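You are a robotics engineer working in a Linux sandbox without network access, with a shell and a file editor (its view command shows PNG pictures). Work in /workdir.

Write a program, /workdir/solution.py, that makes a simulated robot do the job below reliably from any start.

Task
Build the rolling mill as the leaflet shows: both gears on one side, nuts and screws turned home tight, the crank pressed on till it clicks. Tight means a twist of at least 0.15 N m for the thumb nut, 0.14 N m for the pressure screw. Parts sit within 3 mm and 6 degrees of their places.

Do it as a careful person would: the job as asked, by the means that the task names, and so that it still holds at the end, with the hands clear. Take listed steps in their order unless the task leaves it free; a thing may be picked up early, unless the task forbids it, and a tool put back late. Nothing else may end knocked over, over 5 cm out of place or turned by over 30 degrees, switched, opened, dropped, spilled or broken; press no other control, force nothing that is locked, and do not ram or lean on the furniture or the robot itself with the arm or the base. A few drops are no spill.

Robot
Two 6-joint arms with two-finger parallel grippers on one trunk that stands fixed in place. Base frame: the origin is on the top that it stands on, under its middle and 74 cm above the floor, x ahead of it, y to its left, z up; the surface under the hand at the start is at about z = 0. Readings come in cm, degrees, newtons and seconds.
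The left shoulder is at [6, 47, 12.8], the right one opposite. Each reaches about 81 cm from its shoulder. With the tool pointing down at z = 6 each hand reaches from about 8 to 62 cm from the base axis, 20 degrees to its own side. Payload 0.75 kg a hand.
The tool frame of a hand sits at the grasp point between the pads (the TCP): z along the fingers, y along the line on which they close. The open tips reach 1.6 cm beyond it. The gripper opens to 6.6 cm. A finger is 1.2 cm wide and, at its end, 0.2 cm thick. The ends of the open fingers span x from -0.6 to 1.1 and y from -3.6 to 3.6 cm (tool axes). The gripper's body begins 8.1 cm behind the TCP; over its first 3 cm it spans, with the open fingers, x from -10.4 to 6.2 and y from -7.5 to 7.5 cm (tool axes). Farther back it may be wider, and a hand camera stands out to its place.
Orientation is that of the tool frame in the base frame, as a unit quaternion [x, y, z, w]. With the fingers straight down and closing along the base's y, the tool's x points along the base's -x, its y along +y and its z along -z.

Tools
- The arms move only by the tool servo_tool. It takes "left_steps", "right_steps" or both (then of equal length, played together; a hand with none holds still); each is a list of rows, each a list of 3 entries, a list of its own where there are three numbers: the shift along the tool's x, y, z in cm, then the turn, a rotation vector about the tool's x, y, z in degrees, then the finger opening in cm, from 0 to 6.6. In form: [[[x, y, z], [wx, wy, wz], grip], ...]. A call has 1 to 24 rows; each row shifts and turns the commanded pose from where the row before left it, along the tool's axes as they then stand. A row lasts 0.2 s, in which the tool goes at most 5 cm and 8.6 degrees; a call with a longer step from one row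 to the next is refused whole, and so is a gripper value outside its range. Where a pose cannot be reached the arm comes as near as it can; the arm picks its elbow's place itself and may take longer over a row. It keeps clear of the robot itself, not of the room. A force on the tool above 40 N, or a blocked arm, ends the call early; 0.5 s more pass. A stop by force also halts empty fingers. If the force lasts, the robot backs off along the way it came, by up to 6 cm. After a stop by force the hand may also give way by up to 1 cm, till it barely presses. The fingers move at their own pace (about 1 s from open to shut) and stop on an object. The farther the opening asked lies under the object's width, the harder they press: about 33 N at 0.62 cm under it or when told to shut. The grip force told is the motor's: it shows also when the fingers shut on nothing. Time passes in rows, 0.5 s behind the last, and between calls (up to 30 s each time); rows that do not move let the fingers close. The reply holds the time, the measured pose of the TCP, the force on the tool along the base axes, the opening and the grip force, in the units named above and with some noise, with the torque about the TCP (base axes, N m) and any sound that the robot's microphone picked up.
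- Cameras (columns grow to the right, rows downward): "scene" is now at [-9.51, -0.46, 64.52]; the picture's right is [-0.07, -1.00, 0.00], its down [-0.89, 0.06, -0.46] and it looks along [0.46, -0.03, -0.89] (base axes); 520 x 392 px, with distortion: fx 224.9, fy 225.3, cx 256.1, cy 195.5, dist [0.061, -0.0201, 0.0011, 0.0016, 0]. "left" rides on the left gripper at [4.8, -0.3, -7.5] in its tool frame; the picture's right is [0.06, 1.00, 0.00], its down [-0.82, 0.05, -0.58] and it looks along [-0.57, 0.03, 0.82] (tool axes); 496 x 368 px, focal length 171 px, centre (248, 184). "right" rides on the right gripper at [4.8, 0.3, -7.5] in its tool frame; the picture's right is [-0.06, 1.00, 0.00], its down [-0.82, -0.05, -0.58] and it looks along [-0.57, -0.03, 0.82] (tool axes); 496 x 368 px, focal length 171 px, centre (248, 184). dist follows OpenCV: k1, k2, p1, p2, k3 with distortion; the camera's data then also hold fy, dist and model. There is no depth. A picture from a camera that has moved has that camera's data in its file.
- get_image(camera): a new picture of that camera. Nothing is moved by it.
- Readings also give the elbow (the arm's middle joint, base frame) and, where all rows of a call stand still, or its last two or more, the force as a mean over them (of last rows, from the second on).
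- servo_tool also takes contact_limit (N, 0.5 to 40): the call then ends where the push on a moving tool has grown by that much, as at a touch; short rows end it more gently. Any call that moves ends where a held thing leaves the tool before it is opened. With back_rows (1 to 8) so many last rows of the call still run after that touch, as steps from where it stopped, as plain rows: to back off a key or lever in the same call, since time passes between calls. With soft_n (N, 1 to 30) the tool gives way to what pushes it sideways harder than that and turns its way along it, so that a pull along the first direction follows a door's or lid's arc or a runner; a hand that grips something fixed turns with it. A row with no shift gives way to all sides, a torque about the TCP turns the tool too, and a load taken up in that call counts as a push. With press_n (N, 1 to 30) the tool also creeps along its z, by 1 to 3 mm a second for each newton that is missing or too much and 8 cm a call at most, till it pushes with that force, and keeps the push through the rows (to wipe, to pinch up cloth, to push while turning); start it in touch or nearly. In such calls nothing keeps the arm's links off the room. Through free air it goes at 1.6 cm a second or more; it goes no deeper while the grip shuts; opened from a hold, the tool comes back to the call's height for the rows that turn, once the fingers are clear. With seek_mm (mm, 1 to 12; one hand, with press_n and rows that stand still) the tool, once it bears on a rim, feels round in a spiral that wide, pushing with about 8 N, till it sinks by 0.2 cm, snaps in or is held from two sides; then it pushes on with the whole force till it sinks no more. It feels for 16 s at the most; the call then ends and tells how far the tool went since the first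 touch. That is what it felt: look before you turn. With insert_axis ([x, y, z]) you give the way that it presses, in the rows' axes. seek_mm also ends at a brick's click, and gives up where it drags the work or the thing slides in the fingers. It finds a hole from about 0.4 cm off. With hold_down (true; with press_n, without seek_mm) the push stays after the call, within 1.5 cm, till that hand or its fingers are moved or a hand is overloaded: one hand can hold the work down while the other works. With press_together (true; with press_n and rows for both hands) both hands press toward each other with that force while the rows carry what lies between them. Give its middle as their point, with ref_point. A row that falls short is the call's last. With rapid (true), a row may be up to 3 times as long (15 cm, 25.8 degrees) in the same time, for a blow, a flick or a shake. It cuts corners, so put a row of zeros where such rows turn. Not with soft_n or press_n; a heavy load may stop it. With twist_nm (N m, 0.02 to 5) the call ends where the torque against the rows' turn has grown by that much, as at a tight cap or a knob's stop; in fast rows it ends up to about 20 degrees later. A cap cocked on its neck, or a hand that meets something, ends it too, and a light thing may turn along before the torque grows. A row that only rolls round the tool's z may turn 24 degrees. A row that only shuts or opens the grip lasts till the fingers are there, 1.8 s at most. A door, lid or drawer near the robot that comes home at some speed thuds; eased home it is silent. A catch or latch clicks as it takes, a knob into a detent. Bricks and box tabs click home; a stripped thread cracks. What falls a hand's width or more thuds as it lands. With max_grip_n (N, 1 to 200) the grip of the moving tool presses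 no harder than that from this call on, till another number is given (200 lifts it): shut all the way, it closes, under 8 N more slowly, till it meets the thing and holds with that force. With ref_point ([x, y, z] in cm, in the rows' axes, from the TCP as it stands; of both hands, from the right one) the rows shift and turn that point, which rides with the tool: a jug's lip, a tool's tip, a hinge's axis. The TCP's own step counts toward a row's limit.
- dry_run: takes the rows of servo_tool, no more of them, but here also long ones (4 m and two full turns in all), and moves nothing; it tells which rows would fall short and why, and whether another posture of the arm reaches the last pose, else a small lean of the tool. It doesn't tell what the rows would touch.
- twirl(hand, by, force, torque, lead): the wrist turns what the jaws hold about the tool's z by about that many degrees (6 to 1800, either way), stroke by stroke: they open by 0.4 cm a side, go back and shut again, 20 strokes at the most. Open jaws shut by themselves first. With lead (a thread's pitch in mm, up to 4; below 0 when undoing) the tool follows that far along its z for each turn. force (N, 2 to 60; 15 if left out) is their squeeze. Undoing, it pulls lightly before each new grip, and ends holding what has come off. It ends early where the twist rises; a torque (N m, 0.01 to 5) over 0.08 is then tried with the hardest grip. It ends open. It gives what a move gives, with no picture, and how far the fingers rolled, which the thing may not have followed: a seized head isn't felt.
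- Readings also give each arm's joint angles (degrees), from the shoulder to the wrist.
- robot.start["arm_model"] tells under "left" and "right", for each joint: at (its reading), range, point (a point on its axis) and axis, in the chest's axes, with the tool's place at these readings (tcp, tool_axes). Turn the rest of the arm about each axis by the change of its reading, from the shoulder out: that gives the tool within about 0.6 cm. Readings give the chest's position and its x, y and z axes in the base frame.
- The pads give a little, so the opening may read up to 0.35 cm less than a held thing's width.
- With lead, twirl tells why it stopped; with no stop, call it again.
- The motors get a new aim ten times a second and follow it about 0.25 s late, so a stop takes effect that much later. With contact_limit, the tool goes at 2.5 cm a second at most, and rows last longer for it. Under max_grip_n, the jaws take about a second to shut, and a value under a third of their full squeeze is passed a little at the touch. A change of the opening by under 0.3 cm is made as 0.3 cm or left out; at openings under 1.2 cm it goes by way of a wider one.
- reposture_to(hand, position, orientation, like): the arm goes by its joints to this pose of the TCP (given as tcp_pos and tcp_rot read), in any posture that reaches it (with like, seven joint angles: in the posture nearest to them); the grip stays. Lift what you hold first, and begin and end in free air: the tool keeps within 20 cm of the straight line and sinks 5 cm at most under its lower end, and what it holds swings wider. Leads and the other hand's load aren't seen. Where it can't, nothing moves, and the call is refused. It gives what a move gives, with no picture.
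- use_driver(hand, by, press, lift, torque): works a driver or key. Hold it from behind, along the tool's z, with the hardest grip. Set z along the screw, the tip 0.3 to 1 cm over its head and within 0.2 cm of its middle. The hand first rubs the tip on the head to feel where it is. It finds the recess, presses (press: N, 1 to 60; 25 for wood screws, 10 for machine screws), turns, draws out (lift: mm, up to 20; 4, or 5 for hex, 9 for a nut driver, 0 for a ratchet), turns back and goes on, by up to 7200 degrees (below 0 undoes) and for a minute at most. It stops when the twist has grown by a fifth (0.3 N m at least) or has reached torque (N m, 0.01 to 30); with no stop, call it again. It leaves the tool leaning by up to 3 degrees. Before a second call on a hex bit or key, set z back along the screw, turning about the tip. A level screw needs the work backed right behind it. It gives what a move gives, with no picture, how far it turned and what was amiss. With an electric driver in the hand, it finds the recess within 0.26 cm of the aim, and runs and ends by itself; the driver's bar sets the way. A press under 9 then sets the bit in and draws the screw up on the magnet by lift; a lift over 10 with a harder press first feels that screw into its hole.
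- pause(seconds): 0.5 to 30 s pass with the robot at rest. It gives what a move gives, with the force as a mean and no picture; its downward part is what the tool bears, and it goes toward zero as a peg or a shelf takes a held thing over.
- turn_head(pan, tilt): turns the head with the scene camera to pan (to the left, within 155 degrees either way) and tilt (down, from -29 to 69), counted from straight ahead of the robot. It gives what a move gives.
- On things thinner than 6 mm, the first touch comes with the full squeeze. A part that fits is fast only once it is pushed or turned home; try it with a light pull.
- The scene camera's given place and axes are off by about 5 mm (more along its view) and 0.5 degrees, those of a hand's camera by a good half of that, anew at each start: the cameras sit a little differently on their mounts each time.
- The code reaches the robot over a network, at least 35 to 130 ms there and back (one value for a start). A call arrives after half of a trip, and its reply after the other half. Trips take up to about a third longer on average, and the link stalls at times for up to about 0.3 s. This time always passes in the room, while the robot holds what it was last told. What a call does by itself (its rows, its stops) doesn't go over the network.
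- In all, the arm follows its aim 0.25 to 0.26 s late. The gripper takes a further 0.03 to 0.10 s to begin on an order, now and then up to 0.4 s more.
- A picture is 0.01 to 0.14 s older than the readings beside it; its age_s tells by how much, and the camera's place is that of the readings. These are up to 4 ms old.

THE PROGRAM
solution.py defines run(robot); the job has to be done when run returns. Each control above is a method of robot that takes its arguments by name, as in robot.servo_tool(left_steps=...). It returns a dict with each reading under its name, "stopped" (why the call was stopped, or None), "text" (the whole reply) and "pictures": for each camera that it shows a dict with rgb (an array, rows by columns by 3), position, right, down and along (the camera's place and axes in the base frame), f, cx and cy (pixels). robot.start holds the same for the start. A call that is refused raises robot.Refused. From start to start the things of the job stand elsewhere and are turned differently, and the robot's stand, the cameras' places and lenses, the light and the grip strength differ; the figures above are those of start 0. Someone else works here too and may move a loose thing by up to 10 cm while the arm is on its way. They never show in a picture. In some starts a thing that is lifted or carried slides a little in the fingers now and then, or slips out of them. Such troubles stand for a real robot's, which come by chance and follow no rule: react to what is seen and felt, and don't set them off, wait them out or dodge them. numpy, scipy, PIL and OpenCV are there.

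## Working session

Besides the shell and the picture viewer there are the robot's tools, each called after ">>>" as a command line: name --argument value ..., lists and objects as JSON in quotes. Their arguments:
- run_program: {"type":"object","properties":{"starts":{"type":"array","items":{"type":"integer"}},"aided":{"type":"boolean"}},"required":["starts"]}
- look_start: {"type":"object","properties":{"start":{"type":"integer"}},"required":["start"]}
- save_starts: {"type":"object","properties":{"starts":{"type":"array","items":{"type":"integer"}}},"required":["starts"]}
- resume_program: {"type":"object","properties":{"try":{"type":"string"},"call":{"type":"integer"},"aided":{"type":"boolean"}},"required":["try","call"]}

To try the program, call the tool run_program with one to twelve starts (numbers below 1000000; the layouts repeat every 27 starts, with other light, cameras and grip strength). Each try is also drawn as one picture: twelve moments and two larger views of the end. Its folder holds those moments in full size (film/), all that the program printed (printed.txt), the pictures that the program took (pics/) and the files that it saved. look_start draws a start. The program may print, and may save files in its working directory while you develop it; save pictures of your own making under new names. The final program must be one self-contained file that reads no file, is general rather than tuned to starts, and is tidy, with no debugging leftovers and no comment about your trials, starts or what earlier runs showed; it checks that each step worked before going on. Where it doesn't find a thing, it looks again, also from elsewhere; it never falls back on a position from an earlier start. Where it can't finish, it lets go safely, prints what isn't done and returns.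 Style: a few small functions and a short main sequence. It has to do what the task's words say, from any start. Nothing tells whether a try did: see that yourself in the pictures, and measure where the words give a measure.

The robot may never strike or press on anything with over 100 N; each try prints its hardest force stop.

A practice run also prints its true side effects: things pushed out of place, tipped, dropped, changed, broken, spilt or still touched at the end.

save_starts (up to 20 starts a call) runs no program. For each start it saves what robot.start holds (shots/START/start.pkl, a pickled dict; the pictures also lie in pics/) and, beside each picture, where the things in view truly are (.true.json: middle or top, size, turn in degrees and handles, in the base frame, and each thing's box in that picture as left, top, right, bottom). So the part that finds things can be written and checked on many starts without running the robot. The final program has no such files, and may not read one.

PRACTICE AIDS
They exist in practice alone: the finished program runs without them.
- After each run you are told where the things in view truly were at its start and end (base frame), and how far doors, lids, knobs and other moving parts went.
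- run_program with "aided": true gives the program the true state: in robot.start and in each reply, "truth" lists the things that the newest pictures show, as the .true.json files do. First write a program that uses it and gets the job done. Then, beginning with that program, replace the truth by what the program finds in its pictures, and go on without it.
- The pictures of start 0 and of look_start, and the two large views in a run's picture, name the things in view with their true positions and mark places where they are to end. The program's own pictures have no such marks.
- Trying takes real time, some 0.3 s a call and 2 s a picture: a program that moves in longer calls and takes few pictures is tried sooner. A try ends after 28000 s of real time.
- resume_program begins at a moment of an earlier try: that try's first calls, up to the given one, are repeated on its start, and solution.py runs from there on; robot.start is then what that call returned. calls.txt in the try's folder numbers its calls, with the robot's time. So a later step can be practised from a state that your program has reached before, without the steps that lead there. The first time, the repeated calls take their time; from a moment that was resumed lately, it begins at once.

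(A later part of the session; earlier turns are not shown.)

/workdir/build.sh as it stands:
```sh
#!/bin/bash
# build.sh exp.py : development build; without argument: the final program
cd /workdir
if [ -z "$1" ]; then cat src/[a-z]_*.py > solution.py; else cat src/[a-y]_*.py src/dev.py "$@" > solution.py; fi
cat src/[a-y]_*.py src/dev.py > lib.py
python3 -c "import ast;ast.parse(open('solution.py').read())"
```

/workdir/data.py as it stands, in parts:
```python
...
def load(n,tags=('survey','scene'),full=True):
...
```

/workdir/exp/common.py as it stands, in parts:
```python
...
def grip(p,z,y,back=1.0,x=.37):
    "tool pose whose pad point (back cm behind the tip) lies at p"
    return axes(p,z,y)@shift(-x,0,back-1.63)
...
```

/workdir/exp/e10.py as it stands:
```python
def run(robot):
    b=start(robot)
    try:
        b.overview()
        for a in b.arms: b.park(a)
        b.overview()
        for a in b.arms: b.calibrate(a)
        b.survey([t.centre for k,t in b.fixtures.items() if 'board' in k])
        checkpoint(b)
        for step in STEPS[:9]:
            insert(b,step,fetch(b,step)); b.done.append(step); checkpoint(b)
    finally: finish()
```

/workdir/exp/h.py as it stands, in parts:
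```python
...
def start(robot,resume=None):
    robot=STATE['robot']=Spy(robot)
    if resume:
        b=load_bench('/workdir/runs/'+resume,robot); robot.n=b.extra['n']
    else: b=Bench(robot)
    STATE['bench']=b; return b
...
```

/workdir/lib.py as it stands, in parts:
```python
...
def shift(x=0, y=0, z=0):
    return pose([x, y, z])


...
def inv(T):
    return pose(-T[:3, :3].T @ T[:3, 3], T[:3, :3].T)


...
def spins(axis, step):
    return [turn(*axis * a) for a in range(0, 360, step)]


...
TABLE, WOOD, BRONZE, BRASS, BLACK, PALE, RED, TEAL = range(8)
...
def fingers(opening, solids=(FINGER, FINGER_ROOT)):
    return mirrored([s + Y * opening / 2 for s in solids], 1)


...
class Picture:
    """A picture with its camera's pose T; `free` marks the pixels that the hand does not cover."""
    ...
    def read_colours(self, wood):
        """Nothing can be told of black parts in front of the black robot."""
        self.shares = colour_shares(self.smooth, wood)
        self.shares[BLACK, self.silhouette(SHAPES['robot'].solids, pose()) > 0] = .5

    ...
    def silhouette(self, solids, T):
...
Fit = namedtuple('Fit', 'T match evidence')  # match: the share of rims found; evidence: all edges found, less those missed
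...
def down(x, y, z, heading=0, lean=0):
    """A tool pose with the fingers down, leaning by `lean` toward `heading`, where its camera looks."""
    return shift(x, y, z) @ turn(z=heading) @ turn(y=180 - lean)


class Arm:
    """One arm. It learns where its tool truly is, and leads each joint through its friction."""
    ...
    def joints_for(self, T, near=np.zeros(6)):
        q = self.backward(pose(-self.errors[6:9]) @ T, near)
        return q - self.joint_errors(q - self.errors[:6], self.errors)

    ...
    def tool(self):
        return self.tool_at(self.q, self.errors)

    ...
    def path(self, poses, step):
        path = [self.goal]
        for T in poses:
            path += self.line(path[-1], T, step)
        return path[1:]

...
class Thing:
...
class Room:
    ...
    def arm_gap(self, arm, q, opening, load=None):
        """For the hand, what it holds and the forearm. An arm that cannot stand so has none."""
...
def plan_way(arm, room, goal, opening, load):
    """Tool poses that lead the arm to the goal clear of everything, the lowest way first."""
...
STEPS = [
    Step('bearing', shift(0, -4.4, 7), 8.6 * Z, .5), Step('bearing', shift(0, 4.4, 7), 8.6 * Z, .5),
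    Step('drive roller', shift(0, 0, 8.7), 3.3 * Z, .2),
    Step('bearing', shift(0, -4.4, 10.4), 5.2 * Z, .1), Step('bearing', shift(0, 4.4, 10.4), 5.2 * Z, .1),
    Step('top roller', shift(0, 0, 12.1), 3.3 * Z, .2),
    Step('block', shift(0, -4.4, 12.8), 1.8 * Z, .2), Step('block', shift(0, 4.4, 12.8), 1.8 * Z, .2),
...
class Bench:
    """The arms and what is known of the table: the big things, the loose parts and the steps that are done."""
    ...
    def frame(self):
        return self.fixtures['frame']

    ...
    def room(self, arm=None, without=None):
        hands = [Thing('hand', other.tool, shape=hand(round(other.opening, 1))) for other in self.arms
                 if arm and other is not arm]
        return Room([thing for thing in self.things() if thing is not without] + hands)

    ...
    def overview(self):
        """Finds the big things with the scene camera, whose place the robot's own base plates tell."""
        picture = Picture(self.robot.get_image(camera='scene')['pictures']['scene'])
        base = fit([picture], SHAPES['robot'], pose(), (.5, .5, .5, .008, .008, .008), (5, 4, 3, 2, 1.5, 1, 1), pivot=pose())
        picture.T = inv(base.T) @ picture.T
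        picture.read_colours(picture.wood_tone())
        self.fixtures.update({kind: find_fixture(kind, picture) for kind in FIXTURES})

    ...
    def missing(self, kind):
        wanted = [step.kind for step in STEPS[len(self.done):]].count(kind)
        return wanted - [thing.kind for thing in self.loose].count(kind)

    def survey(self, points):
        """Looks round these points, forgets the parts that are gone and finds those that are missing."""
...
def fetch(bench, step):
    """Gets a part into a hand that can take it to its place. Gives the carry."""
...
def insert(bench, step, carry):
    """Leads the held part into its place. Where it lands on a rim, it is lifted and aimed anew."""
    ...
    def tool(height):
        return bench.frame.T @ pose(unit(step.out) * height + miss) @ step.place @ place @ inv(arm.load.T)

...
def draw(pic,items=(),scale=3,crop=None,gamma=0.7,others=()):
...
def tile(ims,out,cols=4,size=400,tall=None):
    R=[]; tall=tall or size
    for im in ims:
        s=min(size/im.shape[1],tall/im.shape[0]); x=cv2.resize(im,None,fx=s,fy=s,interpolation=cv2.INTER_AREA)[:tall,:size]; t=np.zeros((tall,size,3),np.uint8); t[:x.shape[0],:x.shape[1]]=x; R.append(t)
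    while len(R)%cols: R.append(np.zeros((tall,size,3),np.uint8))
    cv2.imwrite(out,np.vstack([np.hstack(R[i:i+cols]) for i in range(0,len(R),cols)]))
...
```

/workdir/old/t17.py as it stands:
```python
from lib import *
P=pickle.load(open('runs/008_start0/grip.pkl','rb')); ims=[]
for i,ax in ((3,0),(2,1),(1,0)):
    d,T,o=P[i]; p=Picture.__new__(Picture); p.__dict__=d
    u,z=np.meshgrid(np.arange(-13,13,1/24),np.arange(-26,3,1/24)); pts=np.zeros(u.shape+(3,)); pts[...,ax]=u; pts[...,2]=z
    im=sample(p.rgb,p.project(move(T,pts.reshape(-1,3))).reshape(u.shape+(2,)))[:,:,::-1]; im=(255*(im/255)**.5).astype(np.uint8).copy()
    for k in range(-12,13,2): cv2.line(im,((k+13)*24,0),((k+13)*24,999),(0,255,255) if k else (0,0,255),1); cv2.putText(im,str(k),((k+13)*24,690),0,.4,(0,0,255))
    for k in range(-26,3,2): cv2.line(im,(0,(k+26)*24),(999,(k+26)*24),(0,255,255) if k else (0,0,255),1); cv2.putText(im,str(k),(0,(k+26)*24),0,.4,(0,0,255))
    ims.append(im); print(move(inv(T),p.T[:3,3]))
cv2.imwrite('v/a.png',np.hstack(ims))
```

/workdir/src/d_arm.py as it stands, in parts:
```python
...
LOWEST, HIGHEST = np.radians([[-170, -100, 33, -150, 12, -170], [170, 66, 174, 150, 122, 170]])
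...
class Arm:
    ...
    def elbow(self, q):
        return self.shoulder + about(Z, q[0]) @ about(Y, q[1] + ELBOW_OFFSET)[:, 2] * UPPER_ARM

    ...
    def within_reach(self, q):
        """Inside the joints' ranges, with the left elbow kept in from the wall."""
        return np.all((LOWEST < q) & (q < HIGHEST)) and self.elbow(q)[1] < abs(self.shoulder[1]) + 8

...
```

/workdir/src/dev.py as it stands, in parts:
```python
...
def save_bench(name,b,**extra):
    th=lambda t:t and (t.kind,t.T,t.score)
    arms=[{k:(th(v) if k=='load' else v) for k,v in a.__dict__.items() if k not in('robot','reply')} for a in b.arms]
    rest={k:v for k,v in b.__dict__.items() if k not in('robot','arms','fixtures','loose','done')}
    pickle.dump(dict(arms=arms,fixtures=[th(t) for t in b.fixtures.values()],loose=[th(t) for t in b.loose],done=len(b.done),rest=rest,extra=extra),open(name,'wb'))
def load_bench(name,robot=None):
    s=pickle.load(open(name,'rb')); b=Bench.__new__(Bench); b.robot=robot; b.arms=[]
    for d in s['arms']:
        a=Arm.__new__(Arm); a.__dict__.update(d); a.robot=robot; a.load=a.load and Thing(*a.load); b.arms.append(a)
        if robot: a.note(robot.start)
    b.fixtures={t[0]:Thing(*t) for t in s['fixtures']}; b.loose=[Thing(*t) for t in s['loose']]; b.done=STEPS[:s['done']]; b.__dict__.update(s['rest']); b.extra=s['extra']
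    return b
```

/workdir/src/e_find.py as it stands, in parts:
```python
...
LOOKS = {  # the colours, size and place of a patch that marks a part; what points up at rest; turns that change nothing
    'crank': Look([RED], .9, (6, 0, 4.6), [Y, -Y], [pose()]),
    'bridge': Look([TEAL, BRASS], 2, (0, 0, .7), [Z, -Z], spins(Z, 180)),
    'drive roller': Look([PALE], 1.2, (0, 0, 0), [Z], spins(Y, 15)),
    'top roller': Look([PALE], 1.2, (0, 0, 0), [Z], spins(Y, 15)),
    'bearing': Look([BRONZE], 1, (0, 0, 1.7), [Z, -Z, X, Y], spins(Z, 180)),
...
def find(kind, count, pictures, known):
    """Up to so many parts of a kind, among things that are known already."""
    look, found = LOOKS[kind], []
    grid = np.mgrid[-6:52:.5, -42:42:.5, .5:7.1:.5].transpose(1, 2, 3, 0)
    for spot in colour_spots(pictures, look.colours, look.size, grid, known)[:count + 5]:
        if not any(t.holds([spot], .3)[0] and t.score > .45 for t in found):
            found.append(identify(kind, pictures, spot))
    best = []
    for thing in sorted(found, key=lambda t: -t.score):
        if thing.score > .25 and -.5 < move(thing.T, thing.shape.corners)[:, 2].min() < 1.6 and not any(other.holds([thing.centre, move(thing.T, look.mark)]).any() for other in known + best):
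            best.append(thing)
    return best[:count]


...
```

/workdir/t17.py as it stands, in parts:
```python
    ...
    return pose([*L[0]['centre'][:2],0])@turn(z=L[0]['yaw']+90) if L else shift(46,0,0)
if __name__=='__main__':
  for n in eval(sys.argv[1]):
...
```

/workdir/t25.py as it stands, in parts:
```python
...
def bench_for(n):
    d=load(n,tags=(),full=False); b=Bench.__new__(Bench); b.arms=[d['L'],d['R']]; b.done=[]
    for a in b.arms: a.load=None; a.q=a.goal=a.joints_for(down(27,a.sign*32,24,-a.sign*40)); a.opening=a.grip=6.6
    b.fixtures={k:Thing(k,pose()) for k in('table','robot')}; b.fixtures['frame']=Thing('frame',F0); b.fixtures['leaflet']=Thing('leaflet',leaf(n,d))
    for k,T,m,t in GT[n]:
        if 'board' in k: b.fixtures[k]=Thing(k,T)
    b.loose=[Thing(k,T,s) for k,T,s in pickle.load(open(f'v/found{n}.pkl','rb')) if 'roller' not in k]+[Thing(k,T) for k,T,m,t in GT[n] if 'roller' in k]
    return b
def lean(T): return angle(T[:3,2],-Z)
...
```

>>> run_program --starts '[2]'

```text
start 2: the program crashed; ended at 0 s after 1 calls; force stops 0; side effects: none; picture: runs/016_start2/film.png
truly, at the start (base frame, cm): bronze bearing middle [2.9, -12.8, 2.5], turned 92.0 degrees; bronze bearing middle [5.0, -23.0, 2.5], turned -90.0 degrees; bronze bearing middle [5.7, -32.9, 2.5], turned 96.0 degrees; bronze bearing middle [14.5, -13.7, 2.5], turned -52.0 degrees; pressure block middle [11.8, -23.0, 1.9], turned -90.0 degrees; pressure block middle [11.8, -29.8, 1.9], turned -90.0 degrees; drive roller middle [3.0, 25.7, 2.9], turned -84.0 degrees; top roller middle [9.6, 25.7, 2.9], turned -85.0 degrees; mill bridge middle [20.4, 31.4, 1.7], turned 37.0 degrees; thumb nut middle [24.8, -11.2, 0.7], turned 67.0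 degrees; pressure screw middle [24.0, -15.8, 3.8], turned 90.0 degrees; thumb nut middle [17.9, -21.0, 1.5], turned 90.0 degrees; pressure screw middle [24.0, -22.2, 3.8], turned 90.0 degrees; mill crank middle [21.5, -29.2, 2.0], turned 0.0 degrees; mill frame middle [17.5, 2.0, 8.9], turned -90.0 degrees; rolling mill leaflet middle [45.5, -4.7, 13.3], turned -104.0 degrees
truly, at the end (base frame, cm): bronze bearing middle [2.9, -12.8, 2.5], turned 92.0 degrees; bronze bearing middle [5.0, -23.0, 2.5], turned -90.0 degrees; bronze bearing middle [5.7, -32.9, 2.5], turned 96.0 degrees; bronze bearing middle [14.5, -13.7, 2.5], turned -52.0 degrees; pressure block middle [11.8, -23.0, 1.9], turned -90.0 degrees; pressure block middle [11.8, -29.8, 1.9], turned -90.0 degrees; drive roller middle [3.0, 25.7, 2.9], turned -84.0 degrees; top roller middle [9.6, 25.7, 2.9], turned -85.0 degrees; mill bridge middle [20.4, 31.4, 1.7], turned 37.0 degrees; thumb nut middle [24.8, -11.2, 0.7], turned 67.0 degrees; pressure screw middle [24.0, -15.8, 3.8], turned 90.0 degrees; thumb nut middle [17.9, -21.0, 1.5], turned 90.0 degrees; pressure screw middle [24.0, -22.2, 3.8], turned 90.0 degrees; mill crank middle [21.5, -29.2, 2.0], turned 0.0 degrees; mill frame middle [17.5, 2.0, 8.9], turned -90.0 degrees; rolling mill leaflet middle [45.5, -4.7, 13.3], turned -104.0 degrees
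overview [1 t0 cpu12] frame [17.46  2.   -0.07] 0.76 fittings board [ 14.35 -22.86  -0.1 ] 0.61 roller board [11.32 24.56 -8.41] 0.58 leaflet [ 45.94  -4.84 -13.54] 0.28
Traceback (most recent call last):
  File "solution.py", line 1306, in run
    for a in b.arms: b.park(a)
                     ~~~~~~^^^
  File "solution.py", line 973, in park
    self.travel(arm, place)
    ~~~~~~~~~~~^^^^^^^^^^^^
  File "solution.py", line 964, in travel
    way = plan_way(arm, self.room(arm), goal, max(arm.opening, arm.grip), arm.load)
  File "solution.py", line 911, in plan_way
    raise Trouble(f'the {arm.side} arm has no clear way')
<run_path>.Trouble: the left arm has no clear way
```

```bash
cd /workdir; cat > t26.py <<'EOF'
from lib import *
import sys
class Mock:
    def __init__(s,n): s.start=pickle.load(open(f'shots/{n}/start.pkl','rb'))
    def get_image(s,camera): return s.start
for n in eval(sys.argv[1]):
    b=Bench(Mock(n)); t=time.time()
    fn=f'v/fx{n}.pkl'
    if os.path.exists(fn): b.fixtures.update({k:Thing(k,T,s) for k,T,s in pickle.load(open(fn,'rb'))})
    else: b.overview(); pickle.dump([(k,t.T,t.score) for k,t in b.fixtures.items()],open(fn,'wb'))
    for a in b.arms:
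        goal=down(27,a.sign*32,24,-a.sign*40); room=b.room(a); t=time.time()
        try: w=[T[:3,3].round() for T in plan_way(a,room,goal,6.6,None)]
        except Trouble as e: w=e
        print(n,a.side,a.tool[:3,3],np.degrees(a.q).round(),'gaps %.1f %.1f'%(room.arm_gap(a,a.q,6.6),room.arm_gap(a,a.joints_for(goal),6.6)),np.degrees(a.joints_for(goal)).round(),w,'%.1f'%(time.time()-t))
        if not isinstance(w,Trouble): a.q=a.goal=a.joints_for(goal)
EOF
export OMP_NUM_THREADS=1 OPENBLAS_NUM_THREADS=1; python3 t26.py "[2,4,0]"
```

```text
2 left [28.84  0.98 23.95] [-64.  46.  16.  -0. 120. -63.] gaps -9.0 2.0 [-36. -19. 108.  -0.  92.   4.] the left arm has no clear way 2.1
2 right [ 28.69 -30.37  31.7 ] [ 36. -12.  86.   0. 107.  36.] gaps 2.0 2.0 [ 36. -19. 108.   0.  92.  -4.] [array([ 27., -32.,  24.])] 0.0
4 left [28.88  1.01 24.35] [-64.  46.  13.   0. 121. -63.] gaps -9.0 2.0 [-36. -19. 108.  -0.  92.   4.] the left arm has no clear way 2.5
4 right [ 41.   -43.    26.66] [ 7. -1. 83. -0. 98.  7.] gaps 2.0 2.0 [ 36. -19. 108.   0.  92.  -4.] [array([ 27., -32.,  24.])] 0.0
0 left [39.51 47.09 20.31] [ 0. -4. 99.  0. 85.  0.] gaps 2.0 2.0 [-36. -19. 108.  -0.  92.   4.] [array([27., 32., 24.])] 0.0
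0 right [ 26.01 -32.84  36.59] [ 35. -15.  79.   0. 117.  35.] gaps 2.0 2.0 [ 36. -19. 108.   0.  92.  -4.] [array([ 27., -32.,  24.])] 0.0
```

View /workdir/shots/2/pics/000_scene.png

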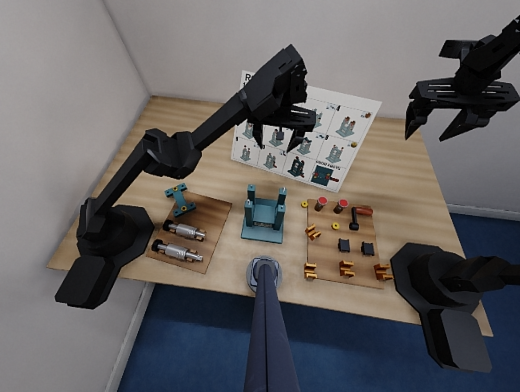

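```bash
cd /workdir; python3 - <<'EOF'
import re
s=open('src/d_arm.py').read()
s=s.replace('''        """Inside the joints' ranges, with the left elbow kept in from the wall."""
        return np.all((LOWEST < q) & (q < HIGHEST)) and self.elbow(q)[1] < abs(self.shoulder[1]) + 8''','''        """Inside the joints' ranges or no farther out than now, with the left elbow kept in from the wall."""
        inside = (np.minimum(LOWEST, self.goal - .01) < q) & (q < np.maximum(HIGHEST, self.goal + .01))
        return inside.all() and self.elbow(q)[1] < max(abs(self.shoulder[1]) + 8, self.elbow(self.goal)[1] + .2)''')
open('src/d_arm.py','w').write(s)
EOF
./build.sh exp/h.py exp/e10.py; export OMP_NUM_THREADS=1 OPENBLAS_NUM_THREADS=1; python3 t26.py "[2,4]"; (python3 t26.py "range(0,27,2)" > v/t26a.txt & python3 t26.py "range(1,27,2)" > v/t26b.txt; wait); cat v/t26a.txt v/t26b.txt | grep -v "[^,]*\[array([^)]*)\] " | cut -c1-200
```

```text
2 left [28.84  0.98 23.95] [-64.  46.  16.  -0. 120. -63.] gaps 2.0 2.0 [-36. -19. 108.  -0.  92.   4.] [array([27., 32., 24.])] 0.1
2 right [ 28.69 -30.37  31.7 ] [ 36. -12.  86.   0. 107.  36.] gaps 2.0 2.0 [ 36. -19. 108.   0.  92.  -4.] [array([ 27., -32.,  24.])] 0.0
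4 left [28.88  1.01 24.35] [-64.  46.  13.   0. 121. -63.] gaps 2.0 2.0 [-36. -19. 108.  -0.  92.   4.] [array([27., 32., 24.])] 0.1
4 right [ 41.   -43.    26.66] [ 7. -1. 83. -0. 98.  7.] gaps 2.0 2.0 [ 36. -19. 108.   0.  92.  -4.] [array([ 27., -32.,  24.])] 0.1
```

>>> run_program --starts '[2]' --aided true

```text
start 2: the program crashed; ended at 242 s after 119 calls; force stops 0; side effects: none; picture: runs/017_start2/film.png
truly, at the start (base frame, cm): bronze bearing middle [2.9, -12.8, 2.5], turned 92.0 degrees; bronze bearing middle [5.0, -23.0, 2.5], turned -90.0 degrees; bronze bearing middle [5.7, -32.9, 2.5], turned 96.0 degrees; bronze bearing middle [14.5, -13.7, 2.5], turned -52.0 degrees; pressure block middle [11.8, -23.0, 1.9], turned -90.0 degrees; pressure block middle [11.8, -29.8, 1.9], turned -90.0 degrees; drive roller middle [3.0, 25.7, 2.9], turned -84.0 degrees; top roller middle [9.6, 25.7, 2.9], turned -85.0 degrees; mill bridge middle [20.4, 31.4, 1.7], turned 37.0 degrees; thumb nut middle [24.8, -11.2, 0.7], turned 67.0 degrees; pressure screw middle [24.0, -15.8, 3.8], turned 90.0 degrees; thumb nut middle [17.9, -21.0, 1.5], turned 90.0 degrees; pressure screw middle [24.0, -22.2, 3.8], turned 90.0 degrees; mill crank middle [21.5, -29.2, 2.0], turned 0.0 degrees; mill frame middle [17.5, 2.0, 8.9], turned -90.0 degrees; rolling mill leaflet middle [45.5, -4.7, 13.3], turned -104.0 degrees
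truly, at the end (base frame, cm): bronze bearing middle [17.5, -2.4, 8.7], turned -90.0 degrees; bronze bearing middle [5.0, -23.0, 2.5], turned -90.0 degrees; bronze bearing middle [5.7, -32.9, 2.5], turned 96.0 degrees; bronze bearing middle [14.5, -13.7, 2.5], turned -52.0 degrees; pressure block middle [11.8, -23.0, 1.9], turned -90.0 degrees; pressure block middle [11.8, -29.8, 1.9], turned -90.0 degrees; drive roller middle [3.0, 25.7, 2.9], turned -84.0 degrees; top roller middle [9.6, 25.7, 2.9], turned -85.0 degrees; mill bridge middle [20.4, 31.4, 1.7], turned 37.0 degrees; thumb nut middle [24.8, -11.2, 0.7], turned 67.0 degrees; pressure screw middle [24.0, -15.8, 3.8], turned 90.0 degrees; thumb nut middle [17.9, -21.0, 1.5], turned 90.0 degrees; pressure screw middle [24.0, -22.2, 3.8], turned 90.0 degrees; mill crank middle [21.5, -29.2, 2.0], turned 0.0 degrees; mill frame middle [17.5, 2.0, 8.9], turned -90.0 degrees; roller board middle [11.4, 24.7, 1.6], turned -98.0 degrees
6 fittings board [ 14.35 -22.86  -0.1 ] 0.61 roller board [11.32 24.56 -8.41] 0.58 leaflet [ 45.94  -4.84 -13.54] 0.28
overview [4 t18 cpu25] frame [17.48  2.04  0.06] 0.76 fittings board [ 14.36 -22.83  -0.08] 0.62 roller board [11.31 24.55 -8.49] 0.57 leaflet [ 45.88  -4.75 -13.48] 0.40
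calibrated [17 t49 cpu27] left 6 [-0.5  0.3  0.   2.2  0.8  0.5] [ 0.23 -0.17  0.09]
calibrated [32 t74 cpu29] right 6 [ 1.8  0.2  0.2 -4.7 -1.6  0.1] [-0.39  0.42  0.06]
survey [76 t149 cpu46] bea[  3.  -12.8   2.5]0.58
== checkpoint 0 [76 t149 cpu46]
  examined [87 t190 cpu48] right bearing [  2.87 -12.8    2.61] up [-0.  0.  1.] 0.46 3
  pick [87 t190 cpu48] right bearing lean 0>0 cost 0.1 to [17.49 -2.36  7.5 ]
   load moved [98 t209 cpu49] [ 0.03 -0.05  0.06 -0.04  0.48  0.13]
   picked [98 t209 cpu49] 2.65 vs plan [-0.08 -0.05 -0.03 -0.04  0.7   0.13]
   sight [104 t221 cpu49] frame [-0.02  0.    0.   -0.1  -0.09 -0.16]
   aimed [110 t232 cpu49] [-0.01 -0.01 -0.07]
   let go [116 t238 cpu49] [-0.03 -4.38  7.66  0.14  0.   -0.08] [0.1, 0.8, 0.8]
== checkpoint 1 [119 t242 cpu49]
Traceback (most recent call last):
  File "solution.py", line 1313, in run
    insert(b,step,fetch(b,step)); b.done.append(step); checkpoint(b)
                  ~~~~~^^^^^^^^
  File "solution.py", line 1138, in fetch
    part, carry, direct = choose(bench, step, [thing for thing in bench.loose if thing.kind == step.kind])
                          ~~~~~~^^^^^^^^^^^^^^^^^^^^^^^^^^^^^^^^^^^^^^^^^^^^^^^^^^^^^^^^^^^^^^^^^^^^^^^^^^
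  File "solution.py", line 1120, in choose
    k = np.argmin([carry.cost for carry in direct])
ValueError: attempt to get argmin of an empty sequence
```

```bash
cd /workdir; cat t17.py; cat > vw.py <<'EOF'
from lib import *
import sys
def pics(run):
    L=pickle.load(open(f'/workdir/runs/{run}/log.pkl','rb')); P=[]
    for e in L:
        p=Picture(dict(right=X,down=Y,along=Z,position=[0,0,0],rgb=cv2.imdecode(e['jpg'],1),f=e['f'][0],cx=e['c'][0]+.5,cy=e['c'][1]+.5))
        p.__dict__.update({k:e[k] for k in('T','tool','q','n','side','tag','step','wood','opening','mount')}); p.items=e.get('items',[])
        cov=p.silhouette(fingers(e['opening']),p.T@inv(e['mount'])); cov[310:]=1
        p.free=cv2.erode(1-cov,np.ones((5,5),np.uint8),borderValue=0); P.append(p)
    return P
def colours(P):
    for p in P: p.read_colours(p.wood)
    return P
if __name__=='__main__':
    P=pics(sys.argv[1]); a,b=map(int,sys.argv[2:4]); mode=sys.argv[4] if len(sys.argv)>4 else 'crop'
    P=[p for p in P if a<=p.n<=b and (p.items or mode!='crop')][:12]; ims=[]
    for p in P:
        im=draw(p,p.items,4 if mode=='crop' else 2,True if mode=='crop' else None).copy(); s=im.shape[1]/400; cv2.putText(im,f'{p.n} {p.side} {p.tag}',(5,int(20*s)),0,.6*s,(255,255,255),max(1,int(s))); ims.append(im)
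    tile(ims,'/workdir/v/a.png',min(4 if mode=='crop' else 3,len(ims)),*((380,) if mode=='crop' else (496,368))); print([p.n for p in P])
EOF
```

```text
from data import *
import sys
GT=gt(); OUT={}
COUNT={'crank':1,'bridge':1,'drive roller':1,'top roller':1,'bearing':4,'nut':2,'block':2,'screw':2}
def diff(k,A,B):
    al=LOOKS[k].alike; sh=SHAPES[k]
    return norm(move(A,sh.centre)-move(B,sh.centre)),min(np.degrees(norm(untwist(inv(A)@B@S)[3:])) for S in (al if len(al)<3 else spins(Y if 'roller' in k else Z,2)))
def leaf(n,d):
    import json
    L=[t for t in d['truth'] if 'leaflet' in t['name']]
    return pose([*L[0]['centre'][:2],0])@turn(z=L[0]['yaw']+90) if L else shift(46,0,0)
if __name__=='__main__':
  for n in eval(sys.argv[1]):
    d=load(n,full=False); t0=time.time(); o=[]
    lf=leaf(n,d)
    known=[Thing('frame',F0),Thing('robot',pose()),Thing('leaflet',lf)]
    for k,c in COUNT.items():
        side='left' if k in('bridge','drive roller','top roller') else 'right'; s=1 if side=='left' else -1
        grid=np.mgrid[-6:48:.5,min(0,42*s):max(0,42*s):.5,.5:7.1:.5].transpose(1,2,3,0)
        f=find(k,c,d[side],known,grid); known+=f[:c]; r=[]
        for i,th in enumerate(f[:c+1]):
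            e,a=min(diff(k,th.T,T) for kk,T,m,t in GT[n] if kk==k)
            r.append(f'({th.score:.2f})' if i>=c else f'{th.score:.2f}'+(f'!{e:.1f}/{a:.0f}' if e>.25 or a>6 else ''))
        o.append(k[:2]+' '+' '.join(r)+(' MISSING' if len(f)<c else ''))
    OUT[n]=[(t.kind,t.T,t.score) for t in known[3:]]
    print(n,' | '.join(o),round(time.time()-t0),flush=True)
    pickle.dump(OUT[n],open(f'v/found{n}.pkl','wb'))
```

```bash
cd /workdir; python3 - <<'EOF'
s=open('src/e_find.py').read()
s=s.replace('''    look, found = LOOKS[kind], []
    grid''','''    look, found, known = LOOKS[kind], [], [thing for thing in known if thing.shape.colours[0] not in (TABLE, WOOD)]
    grid''')
open('src/e_find.py','w').write(s)
EOF
./build.sh exp/h.py exp/e10.py; cat > t27.py <<'EOF'
from vw import *
run,c=sys.argv[1:3]
b=load_bench(f'runs/{run}/c{c}.pkl'); b.loose=[]; P=colours([p for p in pics(run) if 32<p.n<=int(c)]); t=time.time()
b.views=lambda arm,poses:[p for p in P if p.side==arm.side]
b.survey([t.centre for k,t in b.fixtures.items() if 'board' in k]); print(len(P),time.time()-t)
for t in b.loose: print(t.kind,t.centre,t.T[2,:3],t.score)
save_bench(f'runs/{run}/c{c}.pkl',b,**b.extra)
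EOF
export OMP_NUM_THREADS=1 OPENBLAS_NUM_THREADS=1; python3 t27.py 017_start2 76; sed -n 70,80p runs/017_start2/calls.txt
```

```text
19 40.887537717819214
crank [ 21.53 -29.26   2.06] [0. 1. 0.] 0.5918383224306759
bridge [20.33 31.48  1.7 ] [ 0. -0.  1.] 0.7081269937836467
top roller [ 9.47 25.71  2.88] [0. 0. 1.] 0.500019094020289
drive roller [ 2.29 25.97  2.26] [0. 0. 1.] 0.4265141058932823
bearing [ 14.55 -13.7    2.53] [0. 0. 1.] 0.5625642967021824
bearing [  2.98 -12.79   2.57] [-0.  0.  1.] 0.5615957164944316
bearing [  5.8  -32.94   2.57] [-0. -0.  1.] 0.49932058134817897
bearing [  5.09 -23.02   2.55] [-0. -0.  1.] 0.4856717930649845
nut [ 17.9  -21.02   1.49] [-0.  0.  1.] 0.7680281926559476
nut [ 24.76 -11.25   0.84] [-0. -0.  1.] 0.6221063081584862
block [ 11.86 -29.84   2.  ] [ 0. -0.  1.] 0.6267248620539414
block [ 11.85 -23.05   1.92] [ 0. -0.  1.] 0.5643868003368928
screw [ 24.14 -15.81   3.85] [0.07 0.01 1.  ] 0.5255101897336381
screw [ 24.03 -22.17   3.88] [ 0. -0.  1.] 0.44847962599830665
70 136.9 s servo_tool
71 137.0 s get_image
72 142.7 s servo_tool
73 147.7 s servo_tool
74 147.8 s get_image
75 149.2 s servo_tool
76 149.3 s get_image
77 168.1 s servo_tool
78 168.2 s get_image
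79 170.9 s servo_tool
80 176.3 s servo_toolTraceback (most recent call last):
  File "/workdir/t27.py", line 7, in <module>
    save_bench(f'runs/{run}/c{c}.pkl',b,**b.extra)
    ~~~~~~~~~~^^^^^^^^^^^^^^^^^^^^^^^^^^^^^^^^^^^^
  File "/workdir/lib.py", line 1240, in save_bench
    pickle.dump(dict(arms=arms,fixtures=[th(t) for t in b.fixtures.values()],loose=[th(t) for t in b.loose],done=len(b.done),rest=rest,extra=extra),open(name,'wb'))
    ~~~~~~~~~~~^^^^^^^^^^^^^^^^^^^^^^^^^^^^^^^^^^^^^^^^^^^^^^^^^^^^^^^^^^^^^^^^^^^^^^^^^^^^^^^^^^^^^^^^^^^^^^^^^^^^^^^^^^^^^^^^^^^^^^^^^^^^^^^^^^^^^^^^^^^^^^^^^^^^^
_pickle.PicklingError: Can't pickle <function <lambda> at 0x7f61aab2b2e0>: attribute lookup <lambda> on __main__ failed
```

>>> run_program --starts '[2,0]' --aided true

```text
start 2: the program crashed; ended at 278 s after 137 calls; force stops 0; side effects: mill bearing0 is still touched; picture: runs/018_start2/film.png
truly, at the start (base frame, cm): bronze bearing middle [2.9, -12.8, 2.5], turned 92.0 degrees; bronze bearing middle [5.0, -23.0, 2.5], turned -90.0 degrees; bronze bearing middle [5.7, -32.9, 2.5], turned 96.0 degrees; bronze bearing middle [14.5, -13.7, 2.5], turned -52.0 degrees; pressure block middle [11.8, -23.0, 1.9], turned -90.0 degrees; pressure block middle [11.8, -29.8, 1.9], turned -90.0 degrees; drive roller middle [3.0, 25.7, 2.9], turned -84.0 degrees; top roller middle [9.6, 25.7, 2.9], turned -85.0 degrees; mill bridge middle [20.4, 31.4, 1.7], turned 37.0 degrees; thumb nut middle [24.8, -11.2, 0.7], turned 67.0 degrees; pressure screw middle [24.0, -15.8, 3.8], turned 90.0 degrees; thumb nut middle [17.9, -21.0, 1.5], turned 90.0 degrees; pressure screw middle [24.0, -22.2, 3.8], turned 90.0 degrees; mill crank middle [21.5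, -29.2, 2.0], turned 0.0 degrees; mill frame middle [17.5, 2.0, 8.9], turned -90.0 degrees; rolling mill leaflet middle [45.5, -4.7, 13.3], turned -104.0 degrees
truly, at the end (base frame, cm): bronze bearing middle [2.9, -12.8, 6.3], turned 93.0 degrees; bronze bearing middle [5.0, -23.0, 2.5], turned -90.0 degrees; bronze bearing middle [5.7, -32.9, 2.5], turned 96.0 degrees; bronze bearing middle [17.5, -2.4, 8.7], turned -90.0 degrees; pressure block middle [11.8, -23.0, 1.9], turned -90.0 degrees; pressure block middle [11.8, -29.8, 1.9], turned -90.0 degrees; drive roller middle [3.0, 25.7, 2.9], turned -84.0 degrees; top roller middle [9.6, 25.7, 2.9], turned -85.0 degrees; mill bridge middle [20.4, 31.4, 1.7], turned 37.0 degrees; thumb nut middle [24.8, -11.2, 0.7], turned 67.0 degrees; pressure screw middle [24.0, -15.8, 3.8], turned 90.0 degrees; thumb nut middle [17.9, -21.0, 1.5], turned 90.0 degrees; pressure screw middle [24.0, -22.2, 3.8], turned 90.0 degrees; mill crank middle [21.5, -29.2, 2.0], turned 0.0 degrees; roller board middle [11.4, 24.7, 1.6], turned -98.0 degrees; fittings board middle [14.5, -23.0, 1.5], turned -90.0 degrees
86  -0.1 ] 0.61 roller board [11.32 24.56 -8.41] 0.58 leaflet [ 45.94  -4.84 -13.54] 0.28
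overview [4 t17 cpu21] frame [17.47  2.01  0.03] 0.76 fittings board [ 14.35 -22.86  -0.06] 0.62 roller board [11.32 24.53 -8.51] 0.58 leaflet [ 45.92  -4.8  -13.54] 0.40
calibrated [17 t45 cpu23] left 6 [-0.5  0.3  0.   2.1  0.9  0.6] [ 0.26 -0.22  0.07]
calibrated [32 t70 cpu25] right 6 [ 1.7  0.2  0.1 -4.7 -1.6  0. ] [-0.48  0.36  0.07]
survey [76 t144 cpu65] cra[ 21.5 -29.3   2.1]0.61 bri[20.3 31.5  1.7]0.73 top[ 9.5 25.7  2.9]0.49 dri[ 2.9 25.7  2.9]0.46 bea[  2.9 -12.8   2.7]0.58 bea[ 14.5 -13.7   2.6]0.56 bea[  5.7 -32.9   2.6]0.51 bea[  5.  -23.    2.6]0.50 nut[ 17.9 -21.1   1.5]0.76 nut[ 24.7 -11.3   0.8]0.62 blo[ 11.8 -29.8   2. ]0.62 blo[ 11.8 -23.1   1.9]0.59 scr[ 23.9 -15.8   3.8]0.50 scr[ 23.9 -22.2   3.9]0.45
== checkpoint 0 [76 t144 cpu65]
  examined [83 t189 cpu67] right bearing [ 14.46 -13.7    2.52] up [ 0. -0.  1.] 0.44 3
  pick [83 t189 cpu67] right bearing lean 0>0 cost 0.1 to [17.48 -2.39  7.5 ]
   load moved [92 t203 cpu67] [ 0.05 -0.05  0.09 -0.02  0.57  0.06]
   picked [92 t203 cpu67] 2.65 vs plan [ 0.05 -0.05  0.13 -0.02  0.32  0.06]
   sight [96 t208 cpu68] frame [-0.08  0.   -0.02 -0.11 -0.04 -0.15]
   aimed [104 t223 cpu68] [-0.02 -0.06 -0.05]
   let go [110 t230 cpu68] [ 0.04 -4.37  7.52 -0.01 -0.04  0.21] [0.4, -0.4, 1.1]
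== checkpoint 1 [113 t233 cpu68]
  examined [126 t261 cpu72] right bearing [  2.86 -12.81   2.58] up [-0.  0.  1.] 0.48 3
  pick [126 t261 cpu72] right bearing lean 30>30 cost 1.7 to [17.42  6.42  7.47]
   load moved [137 t278 cpu73] [-0.16 -0.07  0.03 -0.05  2.94  0.24]
   picked [137 t278 cpu73] 2.65 vs plan [-0.2  -0.07 -0.03 -0.05  3.15  0.24]
Traceback (most recent call last):
  File "solution.py", line 1313, in run
    insert(b,step,fetch(b,step)); b.done.append(step); checkpoint(b)
    ~~~~~~^^^^^^^^^^^^^^^^^^^^^^
  File "solution.py", line 1173, in insert
    bench.travel(arm, tool(above))
    ~~~~~~~~~~~~^^^^^^^^^^^^^^^^^^
  File "solution.py", line 965, in travel
    way = plan_way(arm, self.room(arm), goal, max(arm.opening, arm.grip), arm.load)
  File "solution.py", line 912, in plan_way
    raise Trouble(f'the {arm.side} arm has no clear way')
<run_path>.Trouble: the right arm has no clear way

start 0: the program crashed; ended at 265 s after 132 calls; force stops 0; side effects: mill bearing3 is still touched; picture: runs/018_start0/film.png
truly, at the start (base frame, cm): bronze bearing middle [3.0, -18.0, 2.5], turned 123.0 degrees; bronze bearing middle [5.0, -23.0, 2.5], turned -90.0 degrees; bronze bearing middle [3.8, -28.0, 2.5], turned 127.0 degrees; bronze bearing middle [11.8, -16.2, 2.5], turned -90.0 degrees; pressure block middle [11.8, -23.0, 1.9], turned -90.0 degrees; pressure block middle [11.8, -29.8, 1.9], turned -90.0 degrees; drive roller middle [6.4, 23.2, 2.9], turned -76.0 degrees; top roller middle [12.9, 24.2, 2.9], turned -77.0 degrees; mill bridge middle [23.6, 32.9, 1.7], turned -148.0 degrees; thumb nut middle [19.2, -11.2, 0.7], turned 139.0 degrees; pressure screw middle [24.2, -12.4, 2.3], turned 168.0 degrees; thumb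 nut middle [17.9, -21.0, 1.5], turned 90.0 degrees; pressure screw middle [23.9, -17.8, 2.3], turned 145.0 degrees; mill crank middle [21.5, -29.2, 2.0], turned 0.0 degrees; rolling mill leaflet middle [46.7, 14.4, 13.3], turned -76.0 degrees; fittings board middle [14.5, -23.0, 1.5], turned -90.0 degrees
truly, at the end (base frame, cm): bronze bearing middle [17.5, -2.4, 8.7], turned 90.0 degrees; bronze bearing middle [5.0, -23.0, 2.5], turned -90.0 degrees; bronze bearing middle [3.8, -28.0, 2.5], turned 127.0 degrees; bronze bearing middle [11.8, -16.4, 6.5], turned -90.0 degrees; pressure block middle [11.8, -23.0, 1.9], turned -90.0 degrees; pressure block middle [11.8, -29.8, 1.9], turned -90.0 degrees; drive roller middle [6.4, 23.2, 2.9], turned -76.0 degrees; top roller middle [12.9, 24.2, 2.9], turned -77.0 degrees; mill bridge middle [23.6, 32.9, 1.7], turned -148.0 degrees; thumb nut middle [19.2, -11.2, 0.7], turned 139.0 degrees; pressure screw middle [24.1, -12.6, 2.3], turned -111.0 degrees; pressure screw middle [23.8, -18.0, 2.3], turned -130.0 degrees; mill crank middle [21.5, -29.2, 2.0], turned 0.0 degrees; fittings board middle [14.5, -23.0, 1.5], turned -90.0 degrees; mill frame middle [17.5, 2.0, 8.9], turned -90.0 degrees; roller board middle [14.9, 23.5, 1.6], turned -90.0 degrees
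4.41 -22.88  -0.23] 0.64 roller board [14.81 23.31  0.  ] 0.57 leaflet [47.02 14.52 14.26] 0.41
overview [4 t15 cpu22] frame [17.48  1.94  0.03] 0.74 fittings board [ 14.39 -22.91  -0.23] 0.65 roller board [14.8  23.27 -0.01] 0.57 leaflet [47.04 14.49 14.25] 0.42
calibrated [17 t44 cpu24] left 6 [ 0.9 -0.2  0.  -2.2 -1.6 -0.6] [-0.63  0.34  0.26]
calibrated [32 t69 cpu25] right 6 [ 0.6  0.   0.5 -0.7 -2.9  0.5] [-0.67 -0.08  0.16]
survey [78 t145 cpu65] cra[ 21.5 -29.4   2. ]0.64 bri[23.6 33.   1.7]0.68 top[12.8 24.2  2.8]0.46 dri[ 6.3 23.3  2.8]0.42 bea[  3.1 -18.2   2.6]0.57 bea[  3.9 -28.2   2.5]0.54 bea[ 11.8 -16.3   2.6]0.53 bea[  5.  -23.2   2.5]0.52 nut[ 17.9 -21.1   1.4]0.77 nut[ 19.2 -11.4   0.8]0.65 blo[ 11.8 -23.2   1.8]0.62 blo[ 11.8 -30.    1.9]0.59 scr[ 23.8 -18.    2.4]0.44 scr[ 24.1 -12.4   2.4]0.44
== checkpoint 0 [78 t145 cpu65]
  examined [86 t193 cpu67] right bearing [  3.02 -18.18   2.44] up [0. 0. 1.] 0.56 3
  pick [86 t193 cpu67] right bearing lean 0>0 cost 0.1 to [17.48 -2.46  7.5 ]
   load moved [95 t207 cpu68] [-0.03 -0.06  0.13 -0.02  0.36  0.07]
   picked [95 t207 cpu68] 2.64 vs plan [-0.18 -0.06  0.13 -0.02  0.45  0.07]
   sight [99 t213 cpu68] frame [-0.06 -0.02  0.    0.23 -0.06 -0.15]
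   aimed [105 t224 cpu68] [ 0.02 -0.02 -0.09]
   let go [111 t230 cpu68] [-0.04 -4.45  7.47  0.22 -0.12  0.21] [-0.1, 0.2, 1.2]
== checkpoint 1 [114 t233 cpu68]
  examined [123 t251 cpu72] right bearing [ 11.79 -16.39   2.44] up [-0.  0.  1.] 0.49 3
  pick [123 t251 cpu72] right bearing lean 30>30 cost 1.7 to [17.45  6.35  7.52]
   load moved [132 t265 cpu73] [-0.03 -0.02 -0.03 -0.04 -1.64 -0.  ]
   picked [132 t265 cpu73] 2.64 vs plan [-0.   -0.02  0.04 -0.04 -1.55 -0.  ]
Traceback (most recent call last):
  File "solution.py", line 1313, in run
    insert(b,step,fetch(b,step)); b.done.append(step); checkpoint(b)
    ~~~~~~^^^^^^^^^^^^^^^^^^^^^^
  File "solution.py", line 1173, in insert
    bench.travel(arm, tool(above))
    ~~~~~~~~~~~~^^^^^^^^^^^^^^^^^^
  File "solution.py", line 965, in travel
    way = plan_way(arm, self.room(arm), goal, max(arm.opening, arm.grip), arm.load)
  File "solution.py", line 912, in plan_way
    raise Trouble(f'the {arm.side} arm has no clear way')
<run_path>.Trouble: the right arm has no clear way
```

```bash
cd /workdir; cat > t28.py <<'EOF'
# kinematic dry run of the whole pipeline
from t25 import *
import lib, traceback
DIST=[0]
def follow(a,path,free=True,**o):
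    a.q=a.goal=a.aim=path[-1]; DIST[0]+=len(path)*.2+.6; return True
Arm.follow=follow
def set_grip(a,o,**k): a.grip=float(np.clip(o,0,6.6)); a.opening=a.grip if o else W[0]
W=[0]; Arm.set_grip=set_grip; Arm.look=lambda a:None; Arm.check_load=lambda a:None
lib.measure_load=lambda a,p:setattr(a,'opening',a.width); lib.sight=lambda b,a:None; lib.contrast=lambda *a:1; lib.fit=lambda P,s,T,*a,**k:Fit(T,1,1)
lib.identify=lambda kind,P,spot,T:Thing(kind,T,1)
_pick=lib.pick
def pick_(b,c,t,p):
    LINE.append(f'{c.arm.side[0].upper()}{lean(c.start.T@c.grip.G):.0f}>{lean(c.end.T@c.grip.G):.0f}:{c.cost:.1f}'+(f'v{len(p)}' if len(p)<3 else '')); c.arm.opening=c.start.opening; _pick(b,c,t,p)
lib.pick=pick_
if __name__=='__main__':
  for n in eval(sys.argv[1]):
    b=bench_for(n); LINE=[]; DIST[0]=0
    for st in STEPS:
        t1=time.time(); LINE.append('|'+st.kind[:2])
        try: lib.insert(b,st,lib.fetch(b,st))
        except Trouble as e:
            fr=traceback.extract_tb(e.__traceback__); LINE.append(f'FAIL({e}; '+'>'.join(f'{f.name}' for f in fr[1:])+')'); save_bench(f'v/fail{n}_{len(b.done)}.pkl',b)
            for a in b.arms: a.load=None; a.q=a.goal=a.joints_for(down(27,a.sign*32,24,-a.sign*40))
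            if b.missing(st.kind)==0: b.loose.remove(next(t for t in b.loose if t.kind==st.kind))
        b.done.append(st)
        if time.time()-t1>8: LINE.append(f'[{time.time()-t1:.0f}s]')
    print(n,*LINE,int(DIST[0]),flush=True)
EOF
export OMP_NUM_THREADS=1 OPENBLAS_NUM_THREADS=1; python3 t28.py "[2]"; cat > t29.py <<'EOF'
from lib import *
b=load_bench('v/fail2_1.pkl'); a=b.arms[1]; st=STEPS[1]
for S in spins(Z,180):
  for h in np.arange(8,16,1.):
    T=b.frame.T@shift(z=h)@st.place@S@inv(a.load.T); q=a.joints_for(T); print(h,np.degrees(q).round(),b.room().arm_gap(a,q,a.width,a.load))
EOF
python3 t29.py
```

```text
2 |be R0>0:0.1 |be R29>30:1.7 FAIL(the right arm has no clear way; insert>travel>plan_way) |dr L5>0:0.7 |be R1>0:0.2 |be R29>30:1.8 FAIL(the right arm has no clear way; insert>travel>plan_way) |to L6>0:0.3 |bl R1>0:0.4 |bl R29>30:2.7 |br L0>0:0.4 |nu R1>0:0.3 |nu R10>10:0.7 |sc R10>10:0.3 |sc R18>20:0.8 |cr R11>10:1.9 549
8.0 [ 64.  57.  11.  37. 122.  80.] -9
9.0 [ 64.  56.  11.  37. 123.  80.] -9
10.0 [ 64.  55.  11.  37. 124.  81.] -9
11.0 [ 64.  54.  11.  37. 124.  82.] -9
12.0 [ 64.  54.  11.  38. 125.  82.] -9
13.0 [ 64.  53.  11.  38. 126.  83.] -9
14.0 [ 64.  52.  11.  38. 126.  83.] -9
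15.0 [ 64.  51.  11.  39. 127.  84.] -9
8.0 [ 88.  38.  46. -25.  97. -93.] 0.06499999766410247
9.0 [ 88.  38.  44. -26.  98. -94.] 0.4000312590170676
10.0 [ 88.  39.  41. -26. 100. -95.] 0.7245409176766064
11.0 [ 88.  39.  37. -26. 103. -96.] 0.7245411417499024
12.0 [ 88.  41.  33. -26. 105. -98.] 1.200035552385728
13.0 [  88.   42.   28.  -27.  108. -100.] -9
14.0 [  88.   45.   20.  -28.  112. -103.] -9
15.0 [  88.   49.   11.  -29.  117. -106.] -9
```

```bash
cd /workdir; python3 -c "
import pickle
s=pickle.load(open('shots/2/start.pkl','rb')); print(s['arm_model']['right']['range']); print(s['arm_model']['left']['range']); print(s.keys())"
```

```text
[[-175.0, 175.0], [-104.0, 70.0], [0.0, 0.0], [2.0, 178.0], [-175.0, 175.0], [-105.0, 126.0], [-175.0, 175.0]]
[[-175.0, 175.0], [-104.0, 70.0], [0.0, 0.0], [2.0, 178.0], [-175.0, 175.0], [-105.0, 126.0], [-175.0, 175.0]]
dict_keys(['stopped', 'text', 't', 'left_tcp_pos', 'left_tcp_rot', 'left_force', 'left_moment', 'left_opening', 'left_grip_force', 'left_joint angles', 'left_elbow', 'right_tcp_pos', 'right_tcp_rot', 'right_force', 'right_moment', 'right_opening', 'right_grip_force', 'right_joint angles', 'right_elbow', 'chest position', 'chest axes', 'head pan, tilt', 'pictures', 'arm_model'])
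```

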